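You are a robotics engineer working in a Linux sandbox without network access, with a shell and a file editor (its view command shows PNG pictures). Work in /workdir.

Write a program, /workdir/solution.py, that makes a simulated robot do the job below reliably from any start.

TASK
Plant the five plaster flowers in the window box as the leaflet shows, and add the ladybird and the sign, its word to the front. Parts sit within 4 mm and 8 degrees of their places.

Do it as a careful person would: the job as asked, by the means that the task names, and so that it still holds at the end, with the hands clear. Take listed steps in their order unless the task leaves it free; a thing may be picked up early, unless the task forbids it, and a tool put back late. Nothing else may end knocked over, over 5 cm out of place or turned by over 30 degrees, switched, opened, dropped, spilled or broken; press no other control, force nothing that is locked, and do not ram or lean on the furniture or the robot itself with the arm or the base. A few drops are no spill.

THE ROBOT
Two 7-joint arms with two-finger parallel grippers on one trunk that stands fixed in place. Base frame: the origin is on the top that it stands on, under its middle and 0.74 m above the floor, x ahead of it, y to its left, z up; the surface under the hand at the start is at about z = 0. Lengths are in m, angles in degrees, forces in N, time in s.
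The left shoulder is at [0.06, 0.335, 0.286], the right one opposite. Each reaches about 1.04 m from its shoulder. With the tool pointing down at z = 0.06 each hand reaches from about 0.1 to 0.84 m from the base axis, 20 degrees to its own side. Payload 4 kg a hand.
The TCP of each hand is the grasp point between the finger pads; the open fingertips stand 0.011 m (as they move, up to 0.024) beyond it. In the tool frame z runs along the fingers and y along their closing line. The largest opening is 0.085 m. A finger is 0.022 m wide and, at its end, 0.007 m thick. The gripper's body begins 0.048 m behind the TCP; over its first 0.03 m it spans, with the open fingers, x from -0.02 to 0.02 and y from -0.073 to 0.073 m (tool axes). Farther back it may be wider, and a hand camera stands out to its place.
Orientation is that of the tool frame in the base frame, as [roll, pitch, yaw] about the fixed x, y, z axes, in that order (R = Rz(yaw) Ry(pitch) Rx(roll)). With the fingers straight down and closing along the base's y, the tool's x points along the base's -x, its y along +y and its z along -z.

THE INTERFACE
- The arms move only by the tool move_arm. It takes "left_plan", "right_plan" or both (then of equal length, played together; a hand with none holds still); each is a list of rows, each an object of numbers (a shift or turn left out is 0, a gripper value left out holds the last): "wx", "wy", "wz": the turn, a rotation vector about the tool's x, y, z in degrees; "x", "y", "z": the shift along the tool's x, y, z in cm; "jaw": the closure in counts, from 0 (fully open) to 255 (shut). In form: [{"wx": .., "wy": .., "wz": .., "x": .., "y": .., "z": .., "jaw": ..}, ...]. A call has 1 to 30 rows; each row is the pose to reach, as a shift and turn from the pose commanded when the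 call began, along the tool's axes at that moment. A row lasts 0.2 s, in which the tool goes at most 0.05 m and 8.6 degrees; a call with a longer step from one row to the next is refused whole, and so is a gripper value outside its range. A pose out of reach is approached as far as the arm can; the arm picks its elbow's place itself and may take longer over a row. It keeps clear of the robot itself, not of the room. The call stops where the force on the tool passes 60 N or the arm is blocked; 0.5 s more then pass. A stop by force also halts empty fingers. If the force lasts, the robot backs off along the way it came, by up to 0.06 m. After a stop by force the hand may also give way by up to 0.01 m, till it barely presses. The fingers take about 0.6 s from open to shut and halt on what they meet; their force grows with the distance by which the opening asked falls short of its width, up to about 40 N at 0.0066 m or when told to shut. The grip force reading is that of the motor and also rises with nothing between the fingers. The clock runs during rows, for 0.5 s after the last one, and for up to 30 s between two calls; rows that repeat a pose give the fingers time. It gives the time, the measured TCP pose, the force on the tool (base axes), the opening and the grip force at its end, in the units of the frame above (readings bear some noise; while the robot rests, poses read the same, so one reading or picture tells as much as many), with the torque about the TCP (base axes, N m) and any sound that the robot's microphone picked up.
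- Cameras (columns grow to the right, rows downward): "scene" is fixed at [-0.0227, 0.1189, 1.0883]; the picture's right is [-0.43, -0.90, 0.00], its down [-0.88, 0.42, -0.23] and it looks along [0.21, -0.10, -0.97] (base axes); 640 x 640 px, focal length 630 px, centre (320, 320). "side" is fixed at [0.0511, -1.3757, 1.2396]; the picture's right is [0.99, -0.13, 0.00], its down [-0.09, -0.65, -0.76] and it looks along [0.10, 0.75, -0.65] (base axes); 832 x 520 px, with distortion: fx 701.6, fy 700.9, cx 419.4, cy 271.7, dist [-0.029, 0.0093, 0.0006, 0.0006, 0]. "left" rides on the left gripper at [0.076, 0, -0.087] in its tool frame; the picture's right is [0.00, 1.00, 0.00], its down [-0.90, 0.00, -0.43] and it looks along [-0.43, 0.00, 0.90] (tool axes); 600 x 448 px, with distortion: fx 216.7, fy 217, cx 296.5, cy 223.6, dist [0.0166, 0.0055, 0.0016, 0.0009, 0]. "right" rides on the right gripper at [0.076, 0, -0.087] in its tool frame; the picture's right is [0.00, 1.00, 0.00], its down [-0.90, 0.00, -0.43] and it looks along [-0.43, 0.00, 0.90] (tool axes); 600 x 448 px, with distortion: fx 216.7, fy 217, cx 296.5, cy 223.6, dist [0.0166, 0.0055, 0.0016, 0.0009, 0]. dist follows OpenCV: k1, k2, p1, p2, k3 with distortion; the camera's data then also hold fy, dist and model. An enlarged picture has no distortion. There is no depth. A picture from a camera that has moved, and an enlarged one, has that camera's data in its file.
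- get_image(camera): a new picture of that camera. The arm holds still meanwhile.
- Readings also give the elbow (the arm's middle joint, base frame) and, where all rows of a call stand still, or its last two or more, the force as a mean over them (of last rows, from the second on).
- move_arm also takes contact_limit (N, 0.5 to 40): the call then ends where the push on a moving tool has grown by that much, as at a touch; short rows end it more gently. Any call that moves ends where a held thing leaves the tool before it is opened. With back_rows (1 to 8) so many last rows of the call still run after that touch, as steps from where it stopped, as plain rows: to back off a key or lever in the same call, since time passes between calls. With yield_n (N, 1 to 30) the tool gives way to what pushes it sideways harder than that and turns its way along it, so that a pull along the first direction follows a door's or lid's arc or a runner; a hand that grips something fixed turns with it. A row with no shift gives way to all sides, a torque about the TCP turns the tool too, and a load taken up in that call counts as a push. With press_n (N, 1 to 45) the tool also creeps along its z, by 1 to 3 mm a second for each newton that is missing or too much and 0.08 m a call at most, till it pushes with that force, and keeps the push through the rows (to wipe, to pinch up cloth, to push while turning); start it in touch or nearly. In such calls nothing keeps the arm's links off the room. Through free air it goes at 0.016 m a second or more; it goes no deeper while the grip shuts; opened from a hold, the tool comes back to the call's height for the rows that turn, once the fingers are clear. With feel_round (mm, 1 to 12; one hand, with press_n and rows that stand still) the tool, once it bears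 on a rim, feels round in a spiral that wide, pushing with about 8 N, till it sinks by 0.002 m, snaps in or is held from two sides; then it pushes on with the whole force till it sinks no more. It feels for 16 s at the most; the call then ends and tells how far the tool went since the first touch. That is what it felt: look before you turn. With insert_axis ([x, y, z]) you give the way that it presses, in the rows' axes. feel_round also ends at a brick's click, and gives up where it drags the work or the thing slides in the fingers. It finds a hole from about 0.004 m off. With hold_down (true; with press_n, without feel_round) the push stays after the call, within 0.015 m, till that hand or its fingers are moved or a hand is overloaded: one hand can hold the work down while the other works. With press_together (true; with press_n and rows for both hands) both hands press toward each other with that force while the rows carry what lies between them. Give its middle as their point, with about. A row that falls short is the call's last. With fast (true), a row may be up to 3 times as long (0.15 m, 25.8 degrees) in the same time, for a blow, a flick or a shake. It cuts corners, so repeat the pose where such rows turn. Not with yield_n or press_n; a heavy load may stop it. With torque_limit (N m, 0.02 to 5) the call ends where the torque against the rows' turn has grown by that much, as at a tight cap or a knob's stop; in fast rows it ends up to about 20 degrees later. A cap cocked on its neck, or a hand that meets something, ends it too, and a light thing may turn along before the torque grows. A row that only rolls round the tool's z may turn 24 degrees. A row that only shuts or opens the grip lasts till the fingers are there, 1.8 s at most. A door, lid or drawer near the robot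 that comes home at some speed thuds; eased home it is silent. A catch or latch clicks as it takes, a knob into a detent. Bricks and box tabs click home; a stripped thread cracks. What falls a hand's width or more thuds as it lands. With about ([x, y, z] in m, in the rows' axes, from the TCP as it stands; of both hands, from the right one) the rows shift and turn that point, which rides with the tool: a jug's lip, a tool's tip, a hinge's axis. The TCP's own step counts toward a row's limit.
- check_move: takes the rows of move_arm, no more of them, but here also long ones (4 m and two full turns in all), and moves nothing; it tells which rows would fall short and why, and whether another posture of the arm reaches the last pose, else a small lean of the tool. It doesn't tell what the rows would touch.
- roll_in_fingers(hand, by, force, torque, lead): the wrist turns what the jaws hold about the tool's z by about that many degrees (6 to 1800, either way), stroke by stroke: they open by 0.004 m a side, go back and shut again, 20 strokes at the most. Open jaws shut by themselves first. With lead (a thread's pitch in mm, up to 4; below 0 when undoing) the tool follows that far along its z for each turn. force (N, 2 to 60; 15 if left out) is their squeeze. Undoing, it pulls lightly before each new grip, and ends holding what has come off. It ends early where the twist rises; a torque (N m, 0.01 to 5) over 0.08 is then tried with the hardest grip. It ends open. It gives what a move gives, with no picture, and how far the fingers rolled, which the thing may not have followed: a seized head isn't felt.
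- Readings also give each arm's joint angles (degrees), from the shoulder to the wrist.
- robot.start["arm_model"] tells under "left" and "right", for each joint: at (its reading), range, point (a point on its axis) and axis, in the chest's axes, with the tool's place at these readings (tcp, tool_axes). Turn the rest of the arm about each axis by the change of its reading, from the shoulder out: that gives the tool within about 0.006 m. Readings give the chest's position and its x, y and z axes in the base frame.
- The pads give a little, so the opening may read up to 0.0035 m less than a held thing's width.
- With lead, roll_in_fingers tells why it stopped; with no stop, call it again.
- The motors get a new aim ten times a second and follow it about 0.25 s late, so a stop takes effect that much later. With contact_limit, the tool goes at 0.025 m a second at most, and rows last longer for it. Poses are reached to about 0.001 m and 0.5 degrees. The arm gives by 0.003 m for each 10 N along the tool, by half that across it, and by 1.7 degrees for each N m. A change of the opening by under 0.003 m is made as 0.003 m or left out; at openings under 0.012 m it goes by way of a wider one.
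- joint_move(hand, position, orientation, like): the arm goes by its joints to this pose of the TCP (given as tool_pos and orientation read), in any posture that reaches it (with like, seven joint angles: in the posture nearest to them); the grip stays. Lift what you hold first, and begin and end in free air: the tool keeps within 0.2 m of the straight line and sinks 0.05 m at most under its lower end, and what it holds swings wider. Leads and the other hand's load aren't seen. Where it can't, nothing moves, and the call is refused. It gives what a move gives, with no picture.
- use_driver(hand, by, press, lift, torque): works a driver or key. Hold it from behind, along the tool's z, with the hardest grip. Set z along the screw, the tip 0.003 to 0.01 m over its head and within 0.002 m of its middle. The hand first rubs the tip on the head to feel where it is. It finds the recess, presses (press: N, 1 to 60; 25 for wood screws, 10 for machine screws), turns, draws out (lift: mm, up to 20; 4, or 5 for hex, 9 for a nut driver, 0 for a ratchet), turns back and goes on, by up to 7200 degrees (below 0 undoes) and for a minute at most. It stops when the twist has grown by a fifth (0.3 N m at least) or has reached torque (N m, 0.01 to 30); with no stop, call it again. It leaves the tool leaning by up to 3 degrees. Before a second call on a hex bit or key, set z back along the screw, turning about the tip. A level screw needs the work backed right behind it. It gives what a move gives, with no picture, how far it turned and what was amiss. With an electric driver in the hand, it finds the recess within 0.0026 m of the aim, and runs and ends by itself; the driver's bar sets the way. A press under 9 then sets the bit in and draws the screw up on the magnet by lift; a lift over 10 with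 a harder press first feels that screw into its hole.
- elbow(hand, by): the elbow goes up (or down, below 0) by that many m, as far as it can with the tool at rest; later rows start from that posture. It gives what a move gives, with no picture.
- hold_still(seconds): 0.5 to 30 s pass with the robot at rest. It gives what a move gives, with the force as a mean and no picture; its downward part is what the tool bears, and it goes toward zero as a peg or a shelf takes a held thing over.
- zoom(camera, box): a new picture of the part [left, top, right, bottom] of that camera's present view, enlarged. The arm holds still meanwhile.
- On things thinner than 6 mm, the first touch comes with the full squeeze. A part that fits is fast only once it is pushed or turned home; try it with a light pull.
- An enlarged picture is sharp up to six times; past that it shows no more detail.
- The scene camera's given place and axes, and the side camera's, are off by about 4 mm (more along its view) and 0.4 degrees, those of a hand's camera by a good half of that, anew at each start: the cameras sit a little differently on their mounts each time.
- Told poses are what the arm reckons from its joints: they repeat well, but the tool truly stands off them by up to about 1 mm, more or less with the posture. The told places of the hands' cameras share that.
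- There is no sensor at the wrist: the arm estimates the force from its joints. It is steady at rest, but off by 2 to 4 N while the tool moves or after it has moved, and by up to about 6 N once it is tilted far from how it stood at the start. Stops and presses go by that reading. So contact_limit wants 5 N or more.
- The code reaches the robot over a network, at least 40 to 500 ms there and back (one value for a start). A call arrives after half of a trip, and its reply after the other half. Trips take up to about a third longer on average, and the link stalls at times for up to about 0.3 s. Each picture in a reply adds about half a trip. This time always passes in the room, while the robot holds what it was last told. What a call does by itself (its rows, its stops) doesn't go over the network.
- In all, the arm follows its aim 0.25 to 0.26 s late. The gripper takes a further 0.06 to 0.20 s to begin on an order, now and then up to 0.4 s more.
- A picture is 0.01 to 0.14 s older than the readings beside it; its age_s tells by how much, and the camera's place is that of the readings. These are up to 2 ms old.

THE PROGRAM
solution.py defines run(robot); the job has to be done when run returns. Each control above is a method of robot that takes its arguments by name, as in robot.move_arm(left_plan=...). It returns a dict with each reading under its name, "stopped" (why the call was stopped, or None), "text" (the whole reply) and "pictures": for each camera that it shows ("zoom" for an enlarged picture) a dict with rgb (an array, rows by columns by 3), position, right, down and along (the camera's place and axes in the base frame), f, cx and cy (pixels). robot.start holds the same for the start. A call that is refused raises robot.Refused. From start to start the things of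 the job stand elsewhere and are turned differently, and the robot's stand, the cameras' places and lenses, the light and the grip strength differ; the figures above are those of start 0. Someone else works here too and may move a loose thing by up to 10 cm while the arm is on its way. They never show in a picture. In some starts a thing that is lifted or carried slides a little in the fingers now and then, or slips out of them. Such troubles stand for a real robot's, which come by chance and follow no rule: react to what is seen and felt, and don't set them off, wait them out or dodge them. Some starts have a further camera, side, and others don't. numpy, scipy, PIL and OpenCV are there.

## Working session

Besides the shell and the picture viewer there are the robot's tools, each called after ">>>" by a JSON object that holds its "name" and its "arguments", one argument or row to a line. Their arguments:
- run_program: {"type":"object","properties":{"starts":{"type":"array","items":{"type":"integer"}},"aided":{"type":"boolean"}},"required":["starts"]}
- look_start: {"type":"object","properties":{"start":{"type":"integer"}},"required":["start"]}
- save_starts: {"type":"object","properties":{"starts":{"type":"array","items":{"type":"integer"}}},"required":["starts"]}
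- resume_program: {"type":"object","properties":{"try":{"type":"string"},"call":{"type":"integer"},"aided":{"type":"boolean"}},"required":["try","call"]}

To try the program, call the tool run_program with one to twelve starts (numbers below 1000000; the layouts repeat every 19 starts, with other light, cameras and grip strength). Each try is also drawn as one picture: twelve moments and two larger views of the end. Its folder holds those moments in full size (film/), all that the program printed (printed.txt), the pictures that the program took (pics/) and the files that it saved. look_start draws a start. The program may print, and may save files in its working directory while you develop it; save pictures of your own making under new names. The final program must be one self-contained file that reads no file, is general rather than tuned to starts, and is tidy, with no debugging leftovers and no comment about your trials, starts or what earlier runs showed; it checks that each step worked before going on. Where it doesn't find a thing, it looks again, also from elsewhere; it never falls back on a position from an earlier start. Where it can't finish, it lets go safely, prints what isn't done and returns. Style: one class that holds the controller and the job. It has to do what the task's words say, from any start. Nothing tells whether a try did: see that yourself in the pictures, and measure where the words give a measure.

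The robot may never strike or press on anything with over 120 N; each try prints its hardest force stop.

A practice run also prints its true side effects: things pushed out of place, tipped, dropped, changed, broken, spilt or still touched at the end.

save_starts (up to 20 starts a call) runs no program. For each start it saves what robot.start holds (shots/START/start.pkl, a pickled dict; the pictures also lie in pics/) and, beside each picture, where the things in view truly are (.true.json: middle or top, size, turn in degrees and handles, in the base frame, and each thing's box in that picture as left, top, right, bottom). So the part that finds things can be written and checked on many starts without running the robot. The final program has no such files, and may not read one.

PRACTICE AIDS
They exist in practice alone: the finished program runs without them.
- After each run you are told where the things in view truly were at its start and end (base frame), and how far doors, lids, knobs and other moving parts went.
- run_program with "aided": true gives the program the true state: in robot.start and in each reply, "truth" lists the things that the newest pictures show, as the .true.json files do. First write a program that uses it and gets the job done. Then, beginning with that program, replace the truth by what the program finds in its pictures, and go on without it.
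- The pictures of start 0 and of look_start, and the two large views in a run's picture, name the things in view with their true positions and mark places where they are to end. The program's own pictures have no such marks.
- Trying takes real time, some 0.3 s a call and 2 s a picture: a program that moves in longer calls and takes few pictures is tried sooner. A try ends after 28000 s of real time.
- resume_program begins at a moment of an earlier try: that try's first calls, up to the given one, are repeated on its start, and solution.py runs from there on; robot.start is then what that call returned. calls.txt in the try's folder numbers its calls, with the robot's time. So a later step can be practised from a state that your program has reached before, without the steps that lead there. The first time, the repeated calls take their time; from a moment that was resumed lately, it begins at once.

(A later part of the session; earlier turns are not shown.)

>>> {"name": "run_program", "arguments": {
  "starts": [0,2,4,9]
}}

```text
start 0: the program ran to its end; ended at 1716 s after 802 calls; force stops 0; side effects: none; picture: runs/029_start0/film.png
truly, at the start (base frame, m): plaster planter middle [0.319, -0.056, 0.023], turned -85.0 degrees; short stem middle [0.373, 0.19, 0.052], turned -87.0 degrees; leaf pair middle [0.351, 0.306, 0.007], turned -163.0 degrees; yellow daisy head middle [0.477, -0.196, 0.011], turned -93.0 degrees; medium stem middle [0.469, 0.16, 0.065], turned -87.0 degrees; leaf pair middle [0.204, 0.143, 0.007], turned 6.0 degrees; purple bud head middle [0.543, -0.322, 0.012], turned 13.0 degrees; long stem middle [0.466, 0.229, 0.078], turned -87.0 degrees; leaf pair middle [0.088, 0.124, 0.007], turned -165.0 degrees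; red rose head middle [0.143, -0.409, 0.012], turned -28.0 degrees; medium stem middle [0.416, 0.227, 0.065], turned -87.0 degrees; leaf pair middle [0.433, -0.261, 0.007], turned 177.0 degrees; blue star flower head middle [0.137, -0.161, 0.011], turned 169.0 degrees; short stem middle [0.419, 0.157, 0.052], turned -87.0 degrees; leaf pair middle [0.263, -0.3, 0.007], turned -90.0 degrees; pink daisy head middle [0.442, -0.317, 0.011], turned 15.0 degrees
truly, at the end (base frame, m): plaster planter middle [0.319, -0.056, 0.023], turned -85.0 degrees; short stem middle [0.353, -0.174, 0.06], turned -106.0 degrees; leaf pair middle [0.329, 0.065, 0.075], turned 128.0 degrees; yellow daisy head middle [0.408, 0.079, 0.011], turned -123.0 degrees; medium stem middle [0.335, 0.005, 0.073], turned -175.0 degrees; leaf pair middle [0.342, -0.054, 0.075], turned 130.0 degrees; purple bud head middle [0.543, -0.322, 0.012], turned 13.0 degrees; long stem middle [0.341, -0.054, 0.086], turned -130.0 degrees; leaf pair middle [0.352, -0.173, 0.075], turned 130.0 degrees; red rose head middle [0.343, -0.053, 0.157], turned -85.0 degrees; medium stem middle [0.347, -0.114, 0.073], turned -99.0 degrees; leaf pair middle [0.498, -0.34, 0.011], turned -144.0 degrees; blue star flower head middle [0.346, -0.115, 0.13], turned 131.0 degrees; short stem middle [0.33, 0.065, 0.06], turned -160.0 degrees; leaf pair middle [0.347, -0.114, 0.075], turned 130.0 degrees; pink daisy head middle [0.352, -0.173, 0.104], turned -25.0 degrees
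74 164s sign: it has left the fingers
168 366s sign: it is not where it was
262 569s sign: it lies otherwise than was thought
266 580s sign: it lies otherwise than was thought
270 591s sign: it lies otherwise than was thought
274 600s sign: it lies otherwise than was thought
278 611s sign: it lies otherwise than was thought
282 629s sign: it lies otherwise than was thought
286 642s sign: it lies otherwise than was thought
290 655s sign: it lies otherwise than was thought
383 839s short stem: it has left the fingers
458 965s leaf pair: it has left the fingers
514 1090s leaf pair: it has left the fingers
726 1570s yellow daisy: it has left the fingers
729 1570s yellow daisy: it is out of reach
732 1570s yellow daisy: it is out of reach
735 1570s yellow daisy: it is out of reach
795 1704s sign: it is out of reach
802 1715s CRASH

start 2: the program ran to its end; ended at 1666 s after 804 calls; force stops 0; side effects: none; picture: runs/029_start2/film.png
truly, at the start (base frame, m): plaster planter middle [0.345, 0.092, 0.023], turned -89.0 degrees; short stem middle [0.322, 0.364, 0.052], turned -91.0 degrees; leaf pair middle [0.458, 0.187, 0.007], turned -132.0 degrees; yellow daisy head middle [0.366, -0.14, 0.011], turned -135.0 degrees; medium stem middle [0.416, 0.327, 0.065], turned -91.0 degrees; leaf pair middle [0.199, 0.172, 0.007], turned -88.0 degrees; purple bud head middle [0.574, -0.25, 0.012], turned -142.0 degrees; long stem middle [0.417, 0.397, 0.078], turned -91.0 degrees; leaf pair middle [0.075, 0.208, 0.007], turned -60.0 degrees; red rose head middle [0.094, -0.036, 0.012], turned 79.0 degrees; medium stem middle [0.367, 0.398, 0.065], turned -91.0 degrees; leaf pair middle [0.463, -0.087, 0.007], turned -99.0 degrees; blue star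 flower head middle [0.459, -0.193, 0.011], turned -142.0 degrees; short stem middle [0.366, 0.328, 0.052], turned -91.0 degrees; leaf pair middle [0.217, -0.036, 0.007], turned -63.0 degrees; pink daisy head middle [0.248, 0.157, 0.011], turned -81.0 degrees
truly, at the end (base frame, m): plaster planter middle [0.345, 0.092, 0.023], turned -89.0 degrees; short stem middle [0.369, -0.027, 0.06], turned -105.0 degrees; leaf pair middle [0.369, -0.027, 0.075], turned 126.0 degrees; yellow daisy head middle [0.366, 0.213, 0.104], turned -149.0 degrees; medium stem middle [0.366, 0.153, 0.073], turned -133.0 degrees; leaf pair middle [0.34, 0.018, 0.052], turned 117.0 degrees; purple bud head middle [0.365, 0.154, 0.131], turned -89.0 degrees; long stem middle [0.367, 0.093, 0.086], turned -104.0 degrees; leaf pair middle [0.366, 0.212, 0.075], turned -54.0 degrees; red rose head middle [0.368, 0.094, 0.157], turned -90.0 degrees; medium stem middle [0.554, 0.546, 0.008], turned -168.0 degrees; leaf pair middle [0.366, 0.153, 0.075], turned 125.0 degrees; blue star flower head middle [0.458, -0.196, 0.011], turned -134.0 degrees; short stem middle [0.366, 0.213, 0.06], turned -120.0 degrees; leaf pair middle [0.367, 0.093, 0.075], turned -55.0 degrees; pink daisy head middle [0.369, -0.028, 0.104], turned -89.0 degrees
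75 164s sign: it has left the fingers
129 263s sign: it is out of reach
151 312s sign: it is out of reach
175 363s sign: it is out of reach
230 477s medium stem: it has left the fingers
233 477s medium stem: it is out of reach
236 477s medium stem: it is out of reach
239 477s medium stem: it is out of reach
314 631s leaf pair: it has left the fingers
375 770s leaf pair: it has left the fingers
453 912s purple bud: it has left the fingers
633 1319s sign: it is out of reach
645 1319s sign: it is out of reach
715 1482s sign: it is out of reach
796 1634s sign: it is out of reach
803 1634s CRASH

start 4: the program ran to its end; ended at 1824 s after 802 calls; force stops 0; side effects: none; picture: runs/029_start4/film.png
truly, at the start (base frame, m): plaster planter middle [0.375, 0.032, 0.023], turned -95.0 degrees; short stem middle [0.353, 0.336, 0.052], turned -76.0 degrees; leaf pair middle [0.071, 0.203, 0.007], turned 119.0 degrees; yellow daisy head middle [0.23, -0.214, 0.011], turned -69.0 degrees; medium stem middle [0.454, 0.326, 0.065], turned -76.0 degrees; leaf pair middle [0.478, 0.134, 0.007], turned 104.0 degrees; purple bud head middle [0.449, -0.351, 0.012], turned 143.0 degrees; long stem middle [0.436, 0.394, 0.078], turned -76.0 degrees; leaf pair middle [0.215, 0.298, 0.007], turned -174.0 degrees; red rose head middle [0.402, -0.17, 0.012], turned 124.0 degrees; medium stem middle [0.388, 0.382, 0.065], turned -76.0 degrees; leaf pair middle [0.178, -0.315, 0.007], turned 146.0 degrees; blue star flower head middle [0.52, -0.24, 0.011], turned -76.0 degrees; short stem middle [0.405, 0.314, 0.052], turned -76.0 degrees; leaf pair middle [0.439, -0.258, 0.007], turned -43.0 degrees; pink daisy head middle [0.148, 0.009, 0.011], turned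 -54.0 degrees
truly, at the end (base frame, m): plaster planter middle [0.376, 0.032, 0.023], turned -95.0 degrees; short stem middle [0.388, -0.089, 0.06], turned -169.0 degrees; leaf pair middle [0.402, 0.091, 0.075], turned 121.0 degrees; yellow daisy head middle [0.407, 0.149, 0.104], turned -35.0 degrees; medium stem middle [0.393, -0.029, 0.073], turned -109.0 degrees; leaf pair middle [0.478, 0.134, 0.007], turned 104.0 degrees; purple bud head middle [0.402, 0.093, 0.131], turned -94.0 degrees; long stem middle [0.196, 0.082, 0.007], turned -120.0 degrees; leaf pair middle [0.393, -0.029, 0.075], turned -60.0 degrees; red rose head middle [0.402, -0.17, 0.012], turned 124.0 degrees; medium stem middle [0.402, 0.09, 0.073], turned -79.0 degrees; leaf pair middle [0.407, 0.15, 0.075], turned 120.0 degrees; blue star flower head middle [0.687, -0.121, 0.014], turned 45.0 degrees; leaf pair middle [0.389, -0.09, 0.075], turned -60.0 degrees; pink daisy head middle [0.388, -0.09, 0.104], turned 25.0 degrees; little sign middle [0.344, 0.094, 0.051], turned -94.0 degrees
72 166s sign: it has left the fingers
160 356s long stem: it has left the fingers
292 645s long stem: it lies otherwise than was thought
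424 920s leaf pair: it has left the fingers
481 1054s leaf pair: it has left the fingers
596 1314s purple bud: it has to come in otherwise than was thought
620 1357s blue star: it has left the fingers
695 1551s blue star: it is nowhere to be seen
772 1760s blue star: it is nowhere to be seen
802 1824s CRASH

start 9: the program ran to its end; ended at 1740 s after 804 calls; force stops 0; side effects: none; picture: runs/029_start9/film.png
truly, at the start (base frame, m): plaster planter middle [0.299, 0.092, 0.023], turned -88.0 degrees; short stem middle [0.306, 0.352, 0.052], turned -77.0 degrees; leaf pair middle [0.168, 0.298, 0.007], turned -103.0 degrees; yellow daisy head middle [0.256, -0.107, 0.011], turned -67.0 degrees; medium stem middle [0.407, 0.339, 0.065], turned -77.0 degrees; leaf pair middle [0.421, 0.144, 0.007], turned -172.0 degrees; purple bud head middle [0.392, -0.275, 0.012], turned -126.0 degrees; long stem middle [0.391, 0.407, 0.078], turned -77.0 degrees; leaf pair middle [0.302, -0.178, 0.007], turned 39.0 degrees; red rose head middle [0.133, 0.007, 0.012], turned -65.0 degrees; medium stem middle [0.342, 0.396, 0.065], turned -77.0 degrees; leaf pair middle [0.147, 0.126, 0.007], turned -121.0 degrees; blue star flower head middle [0.375, -0.192, 0.011], turned 172.0 degrees; short stem middle [0.358, 0.328, 0.052], turned -77.0 degrees; leaf pair middle [0.112, -0.131, 0.007], turned 104.0 degrees; pink daisy head middle [0.417, -0.019, 0.011], turned 118.0 degrees
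truly, at the end (base frame, m): plaster planter middle [0.299, 0.092, 0.023], turned -88.0 degrees; short stem middle [0.324, -0.028, 0.06], turned -121.0 degrees; leaf pair middle [0.16, 0.403, 0.007], turned 70.0 degrees; yellow daisy head middle [0.317, 0.212, 0.104], turned -29.0 degrees; medium stem middle [0.319, 0.152, 0.073], turned -88.0 degrees; leaf pair middle [0.317, 0.213, 0.075], turned -54.0 degrees; purple bud head middle [0.318, 0.154, 0.131], turned -88.0 degrees; long stem middle [0.321, 0.093, 0.086], turned -89.0 degrees; leaf pair middle [0.321, 0.092, 0.075], turned -54.0 degrees; red rose head middle [0.323, 0.094, 0.157], turned -88.0 degrees; medium stem middle [0.337, 0.51, 0.008], turned 49.0 degrees; leaf pair middle [0.32, 0.153, 0.075], turned 126.0 degrees; blue star flower head middle [0.375, -0.192, 0.011], turned 172.0 degrees; short stem middle [0.318, 0.212, 0.06], turned -90.0 degrees; leaf pair middle [0.203, -0.018, 0.007], turned -95.0 degrees; pink daisy head middle [0.345, 0.05, 0.051], turned 129.0 degrees
73 183s sign: it has left the fingers
174 417s sign: it lies otherwise than was thought
178 426s sign: it lies otherwise than was thought
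182 443s sign: it lies otherwise than was thought
186 460s sign: it lies otherwise than was thought
190 479s sign: it lies otherwise than was thought
192 483s sign: it lies otherwise than was thought
196 490s sign: it lies otherwise than was thought
198 494s sign: it lies otherwise than was thought
200 498s sign: it lies otherwise than was thought
254 611s medium stem: it has left the fingers
258 611s medium stem: it is out of reach
262 611s medium stem: it is out of reach
266 611s medium stem: it is out of reach
342 779s leaf pair: it has left the fingers
402 922s leaf pair: it has left the fingers
414 950s leaf pair: the fingers did not get hold of it
421 963s leaf pair: the fingers did not get hold of it
428 976s leaf pair: the fingers did not get hold of it
435 990s leaf pair: the fingers did not get hold of it
442 1003s leaf pair: the fingers did not get hold of it
449 1017s leaf pair: the fingers did not get hold of it
456 1030s leaf pair: the fingers did not get hold of it
458 1032s leaf pair: it is not where it was
465 1043s leaf pair: it is not where it was
531 1182s sign: it lies otherwise than was thought
531 1182s sign: it is out of reach
608 1337s sign: it lies otherwise than was thought
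612 1356s sign: it lies otherwise than was thought
616 1365s sign: it is not where it was
642 1414s sign: it has left the fingers
642 1414s sign: it is out of reach
718 1563s medium stem: it is out of reach
782 1704s medium stem: it is out of reach
804 1737s CRASH
```

```bash
cd /workdir; f(){ awk -v a=$2 -v b=$3 '$1>=a && $1<=b' runs/029_start$1/log.txt | grep -E "DROP|loose\?|\*\*|plan|LOWER|load|letters" | awk '!($3=="loose?" && $(NF-4)+$(NF-2)<1.25)' | sed 's/  */ /g' | cut -c1-130; echo; }; f 0 250 275; f 9 168 186; f 4 156 330 | head -50
```

```text
 257 549.7 letters 0.000 True
 258 549.7 loose? sign [304.4 13.4 67.3 y-89.7 lean10.5] tilt 169 cover 0.69 share 0.91 cpu 1.5
 258 549.7 plan 48.96 ('left', '[303.0 18.0 47.0 y0.3 lean0.0]', 'w 66 tight 2.45')
 262 569.2 letters 0.001 True
 262 569.2 ** sign: it lies otherwise than was thought
 262 569.2 plan 51.04 ('left', '[272.4 -4.4 33.3 y52.0 lean0.0]', 'w 67 tight 2.87')
 266 579.8 loose? sign [296.9 -7.2 80.7 y-92.2 lean8.3] tilt 172 cover 0.73 share 0.55 cpu 1.6
 266 579.8 letters 0.006 True
 266 579.8 ** sign: it lies otherwise than was thought
 266 579.8 plan 35.10 ('left', '[303.7 -9.1 60.5 y-2.2 lean45.0]', 'w 65 tight 0.07')
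 270 590.6 letters 0.000 True
 270 590.6 ** sign: it lies otherwise than was thought
 270 590.6 plan 20.59 ('left', '[275.8 -8.9 63.0 y-89.6 lean30.0]', 'w 64 tight 1.03')
 274 600.5 loose? sign [305.0 9.1 86.3 y-93.2 lean6.2] tilt 174 cover 0.62 share 0.70 cpu 2.9
 274 600.5 letters 0.063 False
 274 600.5 ** sign: it lies otherwise than was thought
 274 600.5 plan 37.49 ('left', '[301.3 7.1 66.2 y176.8 lean30.0]', 'w 65 tight 0.32')

 170 400.3 loose? sign [484.8 2.2 5.5 y89.1 lean7.5] tilt 7 cover 0.63 share 0.66 cpu 1.5
 170 400.3 plan 9.19 ('left', '[485.4 2.0 40.6 y179.0 lean22.5]', 'w 64 tight 6.73')
 174 416.8 loose? sign [480.2 -27.9 8.8 y88.9 lean0.7] tilt 1 cover 0.70 share 0.70 cpu 1.7
 174 416.8 letters 0.000 False
 174 416.8 ** sign: it lies otherwise than was thought
 174 416.8 plan 8.05 ('left', '[476.6 -27.7 43.7 y179.0 lean29.3]', 'w 64 tight 5.59')
 178 425.7 loose? sign [487.5 -57.6 0.0 y88.9 lean0.0] tilt 0 cover 0.74 share 0.56 cpu 1.9
 178 425.7 letters 0.000 False
 178 425.7 ** sign: it lies otherwise than was thought
 178 425.7 plan 8.72 ('left', '[483.5 -57.6 34.9 y-1.1 lean30.0]', 'w 64 tight 5.98')
 182 443.0 loose? sign [485.1 -33.2 9.8 y89.0 lean11.8] tilt 12 cover 0.73 share 0.74 cpu 2.0
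 182 443.0 letters 0.000 False
 182 443.0 ** sign: it lies otherwise than was thought
 182 443.0 plan 10.64 ('left', '[486.5 -33.2 43.8 y179.1 lean33.2]', 'w 64 tight 6.47')
 186 460.2 loose? sign [475.9 -64.0 49.0 y-90.5 lean3.8] tilt 176 cover 0.72 share 0.69 cpu 1.8
 186 460.2 letters 0.000 False
 186 460.2 ** sign: it lies otherwise than was thought
 186 460.2 plan 42.54 ('left', '[476.1 -63.8 30.5 y-0.5 lean45.0]', 'w 64 tight 5.43')

 160 356.1 ** long stem: it has left the fingers
 164 356.1 loose? long stem [543.4 304.0 9.7 y171.9 lean88.0] tilt 92 cover 0.75 share 0.91 cpu 0.6
 169 356.1 loose? long stem [543.1 302.4 9.7 y171.8 lean88.0] tilt 92 cover 0.82 share 1.00 cpu 0.5
 169 356.1 plan 24.57 ('left', '[592.7 419.3 26.3 y-113.0 lean0.0]', 'w 10 tight 0.00')
 172 374.2 loose? long stem [543.6 303.5 9.7 y171.9 lean88.0] tilt 92 cover 0.85 share 0.99 cpu 0.6
 177 385.1 plan inf None
 177 385.1 plan 0.12 ('left', '[205.8 210.1 120.5 y-120.0 lean60.0]', 'w 10 tight 0.00')
 183 404.0 LOWER True off (1.9 -0.8 0.0 | -0.2 0.0 -0.1) early 0.0
 189 408.0 loose? long stem [175.5 151.8 9.7 y164.8 lean88.0] tilt 92 cover 0.81 share 0.93 cpu 0.6
 189 408.0 plan 26.73 ('right', '[238.9 261.7 26.3 y60.0 lean0.0]', 'w 10 tight 1.90')
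 195 427.5 loose? long stem [174.0 151.5 9.7 y164.8 lean88.0] tilt 92 cover 0.80 share 1.00 cpu 0.7
 200 438.6 plan inf None
 200 438.6 plan 0.15 ('right', '[189.2 206.2 119.9 y150.0 lean60.0]', 'w 10 tight 0.00')
 206 460.2 LOWER True off (0.5 -0.3 0.8 | -0.2 -0.2 0.1) early 0.0
 211 464.5 loose? long stem [242.6 175.4 9.7 y-105.5 lean88.0] tilt 92 cover 0.80 share 0.98 cpu 0.5
 211 464.5 plan 28.16 ('right', '[135.7 237.7 28.3 y-30.2 lean15.0]', 'w 10 tight 0.00')
 215 483.1 loose? long stem [243.0 176.0 9.7 y-105.5 lean88.0] tilt 92 cover 0.83 share 0.99 cpu 0.7
 220 493.6 plan inf None
 220 493.6 plan 0.04 ('right', '[179.6 211.8 103.5 y-30.0 lean60.0]', 'w 10 tight 0.00')
 225 509.6 LOWER False off (8.3 -1.3 -8.0 | -0.1 0.1 -0.1) early 0.0
 230 513.9 loose? long stem [257.7 167.5 9.7 y-105.9 lean88.0] tilt 92 cover 0.77 share 0.83 cpu 0.6
 230 513.9 plan 26.86 ('right', '[148.5 232.2 26.3 y-30.6 lean0.0]', 'w 10 tight 2.39')
 234 523.8 loose? long stem [255.8 169.5 9.7 y-106.0 lean88.0] tilt 92 cover 0.83 share 1.00 cpu 0.7
 239 534.5 plan inf None
 239 534.5 plan 0.06 ('right', '[189.6 206.0 119.8 y-30.0 lean60.0]', 'w 10 tight 0.00')
 245 551.1 LOWER True off (1.8 -0.7 -1.2 | 0.1 -0.1 0.1) early 0.0
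 250 555.5 loose? long stem [254.2 169.2 9.7 y-106.3 lean88.0] tilt 92 cover 0.76 share 0.89 cpu 0.5
 250 555.5 plan 27.96 ('right', '[148.2 232.9 28.3 y-31.0 lean15.0]', 'w 10 tight 0.00')
 254 565.0 loose? long stem [253.7 169.8 9.7 y-106.2 lean88.0] tilt 92 cover 0.84 share 1.00 cpu 0.7
 259 575.5 plan inf None
 259 575.5 plan 0.04 ('right', '[179.8 211.7 104.1 y-30.0 lean60.0]', 'w 10 tight 0.00')
 264 591.4 LOWER False off (8.5 -0.7 -8.7 | 0.1 0.2 0.2) early 0.0
 269 595.7 loose? long stem [257.5 165.7 9.7 y-105.8 lean88.0] tilt 92 cover 0.77 share 0.94 cpu 0.5
 269 595.7 plan 26.49 ('right', '[148.2 230.2 26.3 y-30.6 lean0.0]', 'w 10 tight 2.02')
 273 605.5 loose? long stem [257.7 166.1 9.7 y-105.7 lean88.0] tilt 92 cover 0.84 share 1.00 cpu 0.8
 278 615.9 plan inf None
 278 615.9 plan 0.06 ('right', '[188.9 206.4 120.3 y-30.0 lean60.0]', 'w 10 tight 0.00')
 283 631.5 LOWER True off (3.0 -0.7 -0.6 | -0.1 -0.2 -0.1) early 0.0
 288 635.3 loose? long stem [238.0 178.6 9.7 y-105.9 lean88.0] tilt 92 cover 0.80 share 0.75 cpu 0.5
 288 635.3 plan 28.04 ('right', '[131.5 241.7 28.3 y-30.7 lean15.0]', 'w 10 tight 0.08')
 292 644.9 loose? long stem [245.2 174.3 9.7 y-105.6 lean88.0] tilt 92 cover 0.79 share 1.00 cpu 0.8
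 292 644.9 ** long stem: it lies otherwise than was thought
 292 644.9 plan 27.92 ('right', '[138.5 236.9 28.3 y-30.4 lean15.0]', 'w 10 tight 0.00')
 294 647.7 loose? long stem [245.1 174.2 9.7 y-105.6 lean88.0] tilt 92 cover 0.82 share 1.00 cpu 0.8
 299 658.2 plan inf None
 299 658.2 plan 0.04 ('right', '[180.0 211.5 104.1 y-30.0 lean60.0]', 'w 10 tight 0.00')
 304 674.2 LOWER False off (8.4 -1.8 -8.8 | -0.1 0.1 0.0) early 0.0
 309 678.6 loose? long stem [257.7 166.9 9.7 y-105.2 lean88.0] tilt 92 cover 0.77 share 0.93 cpu 0.5
 309 678.6 plan 26.63 ('right', '[147.8 230.4 26.3 y-30.0 lean0.0]', 'w 10 tight 2.15')
 313 688.4 loose? long stem [258.0 167.4 9.7 y-105.2 lean88.0] tilt 92 cover 0.83 share 1.00 cpu 0.6
```

```bash
cd /workdir && f(){ awk -v a=$2 -v b=$3 '$1>=a && $1<=b' runs/029_start$1/log.txt | grep -E "DROP|loose\?|\*\*|plan|LOWER|load|letters" | awk '!($3=="loose?" && $(NF-4)+$(NF-2)<1.25)' | sed 's/  */ /g' | cut -c1-130; echo; }; f 0 510 600 | head -40; f 2 371 420 | head -24
```

```text
 514 1090.3 ** leaf pair: it has left the fingers
 517 1090.3 loose? leaf pair [494.4 -335.0 10.4 y37.3 lean90.0] tilt 90 cover 0.97 share 0.99 cpu 1.4
 517 1090.3 plan 8.93 ('left', '[351.8 304.4 22.7 y-73.3 lean0.0]', 'w 56 tight 0.06')
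 526 1119.3 plan inf None
 526 1119.3 plan 0.08 ('left', '[200.1 -79.9 22.7 y-150.0 lean0.2]', 'w 56 tight 0.00')
 531 1133.8 LOWER True off (-0.0 0.2 0.2 | -0.2 0.0 -0.2) early 0.0
 534 1137.7 plan 11.68 ('left', '[326.9 -156.3 64.9 y-161.0 lean15.0]', 'w 56 tight 2.86')
 538 1148.1 loose? leaf pair [327.8 -156.2 40.5 y108.5 lean0.0] tilt 0 cover 0.82 share 0.80 cpu 1.0
 543 1158.3 plan inf None
 543 1158.3 plan 0.08 ('left', '[199.3 -238.8 24.4 y120.0 lean15.1]', 'w 56 tight 0.00')
 549 1175.2 LOWER True off (-0.7 -1.0 0.3 | -0.0 0.0 -0.2) early 0.0
 552 1179.2 plan 30.44 ('left', '[200.0 -240.0 27.4 y30.0 lean0.0]', 'w 21 tight 0.00')
 561 1212.2 plan inf None
 561 1212.2 plan 0.02 ('left', '[199.7 -240.2 27.7 y30.0 lean0.1]', 'w 21 tight 0.00')
 564 1220.1 LOWER True off (-0.0 -0.1 -0.0 | 0.0 0.0 -0.2) early 0.0
 567 1224.3 plan 30.59 ('right', '[160.0 80.0 27.4 y180.0 lean0.0]', 'w 21 tight 0.00')
 578 1255.2 plan inf None
 578 1255.2 plan 0.02 ('right', '[160.2 80.0 27.6 y180.0 lean0.1]', 'w 21 tight 0.00')
 582 1263.9 LOWER True off (0.6 -0.6 -0.2 | 0.1 0.0 0.2) early 0.0
 585 1267.8 plan 30.73 ('right', '[198.7 -77.8 28.9 y120.0 lean15.0]', 'w 21 tight 0.01')
 594 1290.3 plan inf None
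 594 1290.3 plan 0.03 ('right', '[160.0 -37.5 29.0 y90.0 lean15.0]', 'w 21 tight 0.00')
 599 1303.7 LOWER True off (-0.1 -0.3 0.1 | -0.1 0.0 0.0) early 0.0

 375 770.0 ** leaf pair: it has left the fingers
 378 770.0 loose? leaf pair [337.1 16.1 40.5 y112.4 lean0.0] tilt 0 cover 0.92 share 0.91 cpu 1.1
 378 770.0 plan 3.29 ('right', '[431.4 176.4 27.4 y27.5 lean0.0]', 'w 21 tight 3.03')
 381 778.0 loose? leaf pair [431.3 175.8 0.0 y27.5 lean0.0] tilt 0 cover 0.96 share 1.00 cpu 1.2
 386 789.3 plan 0.08 ('right', '[368.4 -26.6 95.0 y-55.7 lean0.2]', 'w 21 tight 0.00')
 390 797.1 load (-0.2 0.1 0.0 | 0.0 0.1 -0.1) tool axes (0.2 0.1 0.0 | -0.0 0.1 -0.1) [0.95, 0.95, 0.95, 0.95, 0.95, 0.95, 0.95]
 390 797.1 place [368.1 -27.2 67.6 y-54.1 lean0.3] planter [344.4 93.0 0.0 y-89.1 lean0.0] rel (0.4 -0.4 -0.7 | 0.1 0.3 0.0) [0.91
 392 806.1 LOWER True off (-0.1 0.9 0.5 | 0.1 0.1 -0.2) early 0.0
 397 811.7 plan 0.07 ('right', '[366.2 -142.6 29.8 y-74.9 lean0.0]', 'w 38 tight 0.00')
 406 827.8 plan 0.08 ('right', '[365.1 213.3 122.5 y-89.1 lean0.4]', 'w 38 tight 0.00')
 410 834.8 load (-0.4 0.1 0.0 | 0.0 0.0 -0.2) tool axes (0.4 0.1 0.0 | -0.0 0.0 -0.2) [0.97, 0.97, 0.96, 0.97, 0.96, 0.97, 0.97]
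 410 834.8 place [365.5 213.2 92.9 y-89.1 lean0.3] planter [344.4 93.0 0.0 y-89.1 lean0.0] rel (0.1 1.0 -0.1 | -0.1 -0.3 -0.0) [0.
 412 843.2 LOWER True off (-0.5 0.2 0.0 | 0.2 0.2 -0.1) early 0.0
 417 847.9 plan 0.82 ('right', '[243.2 159.2 29.4 y-21.4 lean15.0]', 'w 38 tight 0.23')
```

```bash
cd /workdir && grep -E "loose\? sign" runs/029_start2/log.txt | awk '$(NF-4)+$(NF-2)>1.25' | sed 's/  */ /g' | head -5; python - <<'E'
import cv2,glob,numpy as np
rows=[]
for s,n in [(0,258),(0,262),(0,266),(0,274),(9,170),(9,174),(2,129),(2,233),(9,258),(9,411),(9,640),(0,729)]:
    g=[f for k in range(0,4) for f in sorted(glob.glob(f'runs/029_start{s}/ov/{n-k:04d}_*.jpg'))]
    rows.append(cv2.resize(cv2.imread(g[0]),(400,300)) if g else np.zeros((300,400,3),np.uint8))
cv2.imwrite('v/r3.png',np.vstack([np.hstack(rows[i:i+4]) for i in range(0,12,4)]))
E
```

```text
 129 263.2 loose? sign [323.7 299.2 0.0 y95.3 lean0.0] tilt 0 cover 0.60 share 0.66 cpu 2.9
 151 311.6 loose? sign [324.1 294.1 43.2 y-84.5 lean11.4] tilt 169 cover 0.51 share 0.75 cpu 1.4
 593 1223.0 loose? sign [168.0 134.8 5.0 y-46.0 lean90.0] tilt 90 cover 0.36 share 1.00 cpu 1.4
 607 1259.9 loose? sign [537.3 -173.8 41.0 y-68.0 lean0.0] tilt 180 cover 0.28 share 1.00 cpu 1.5
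 633 1319.4 loose? sign [234.0 -362.9 0.0 y37.9 lean0.0] tilt 0 cover 0.52 share 1.00 cpu 1.5
```

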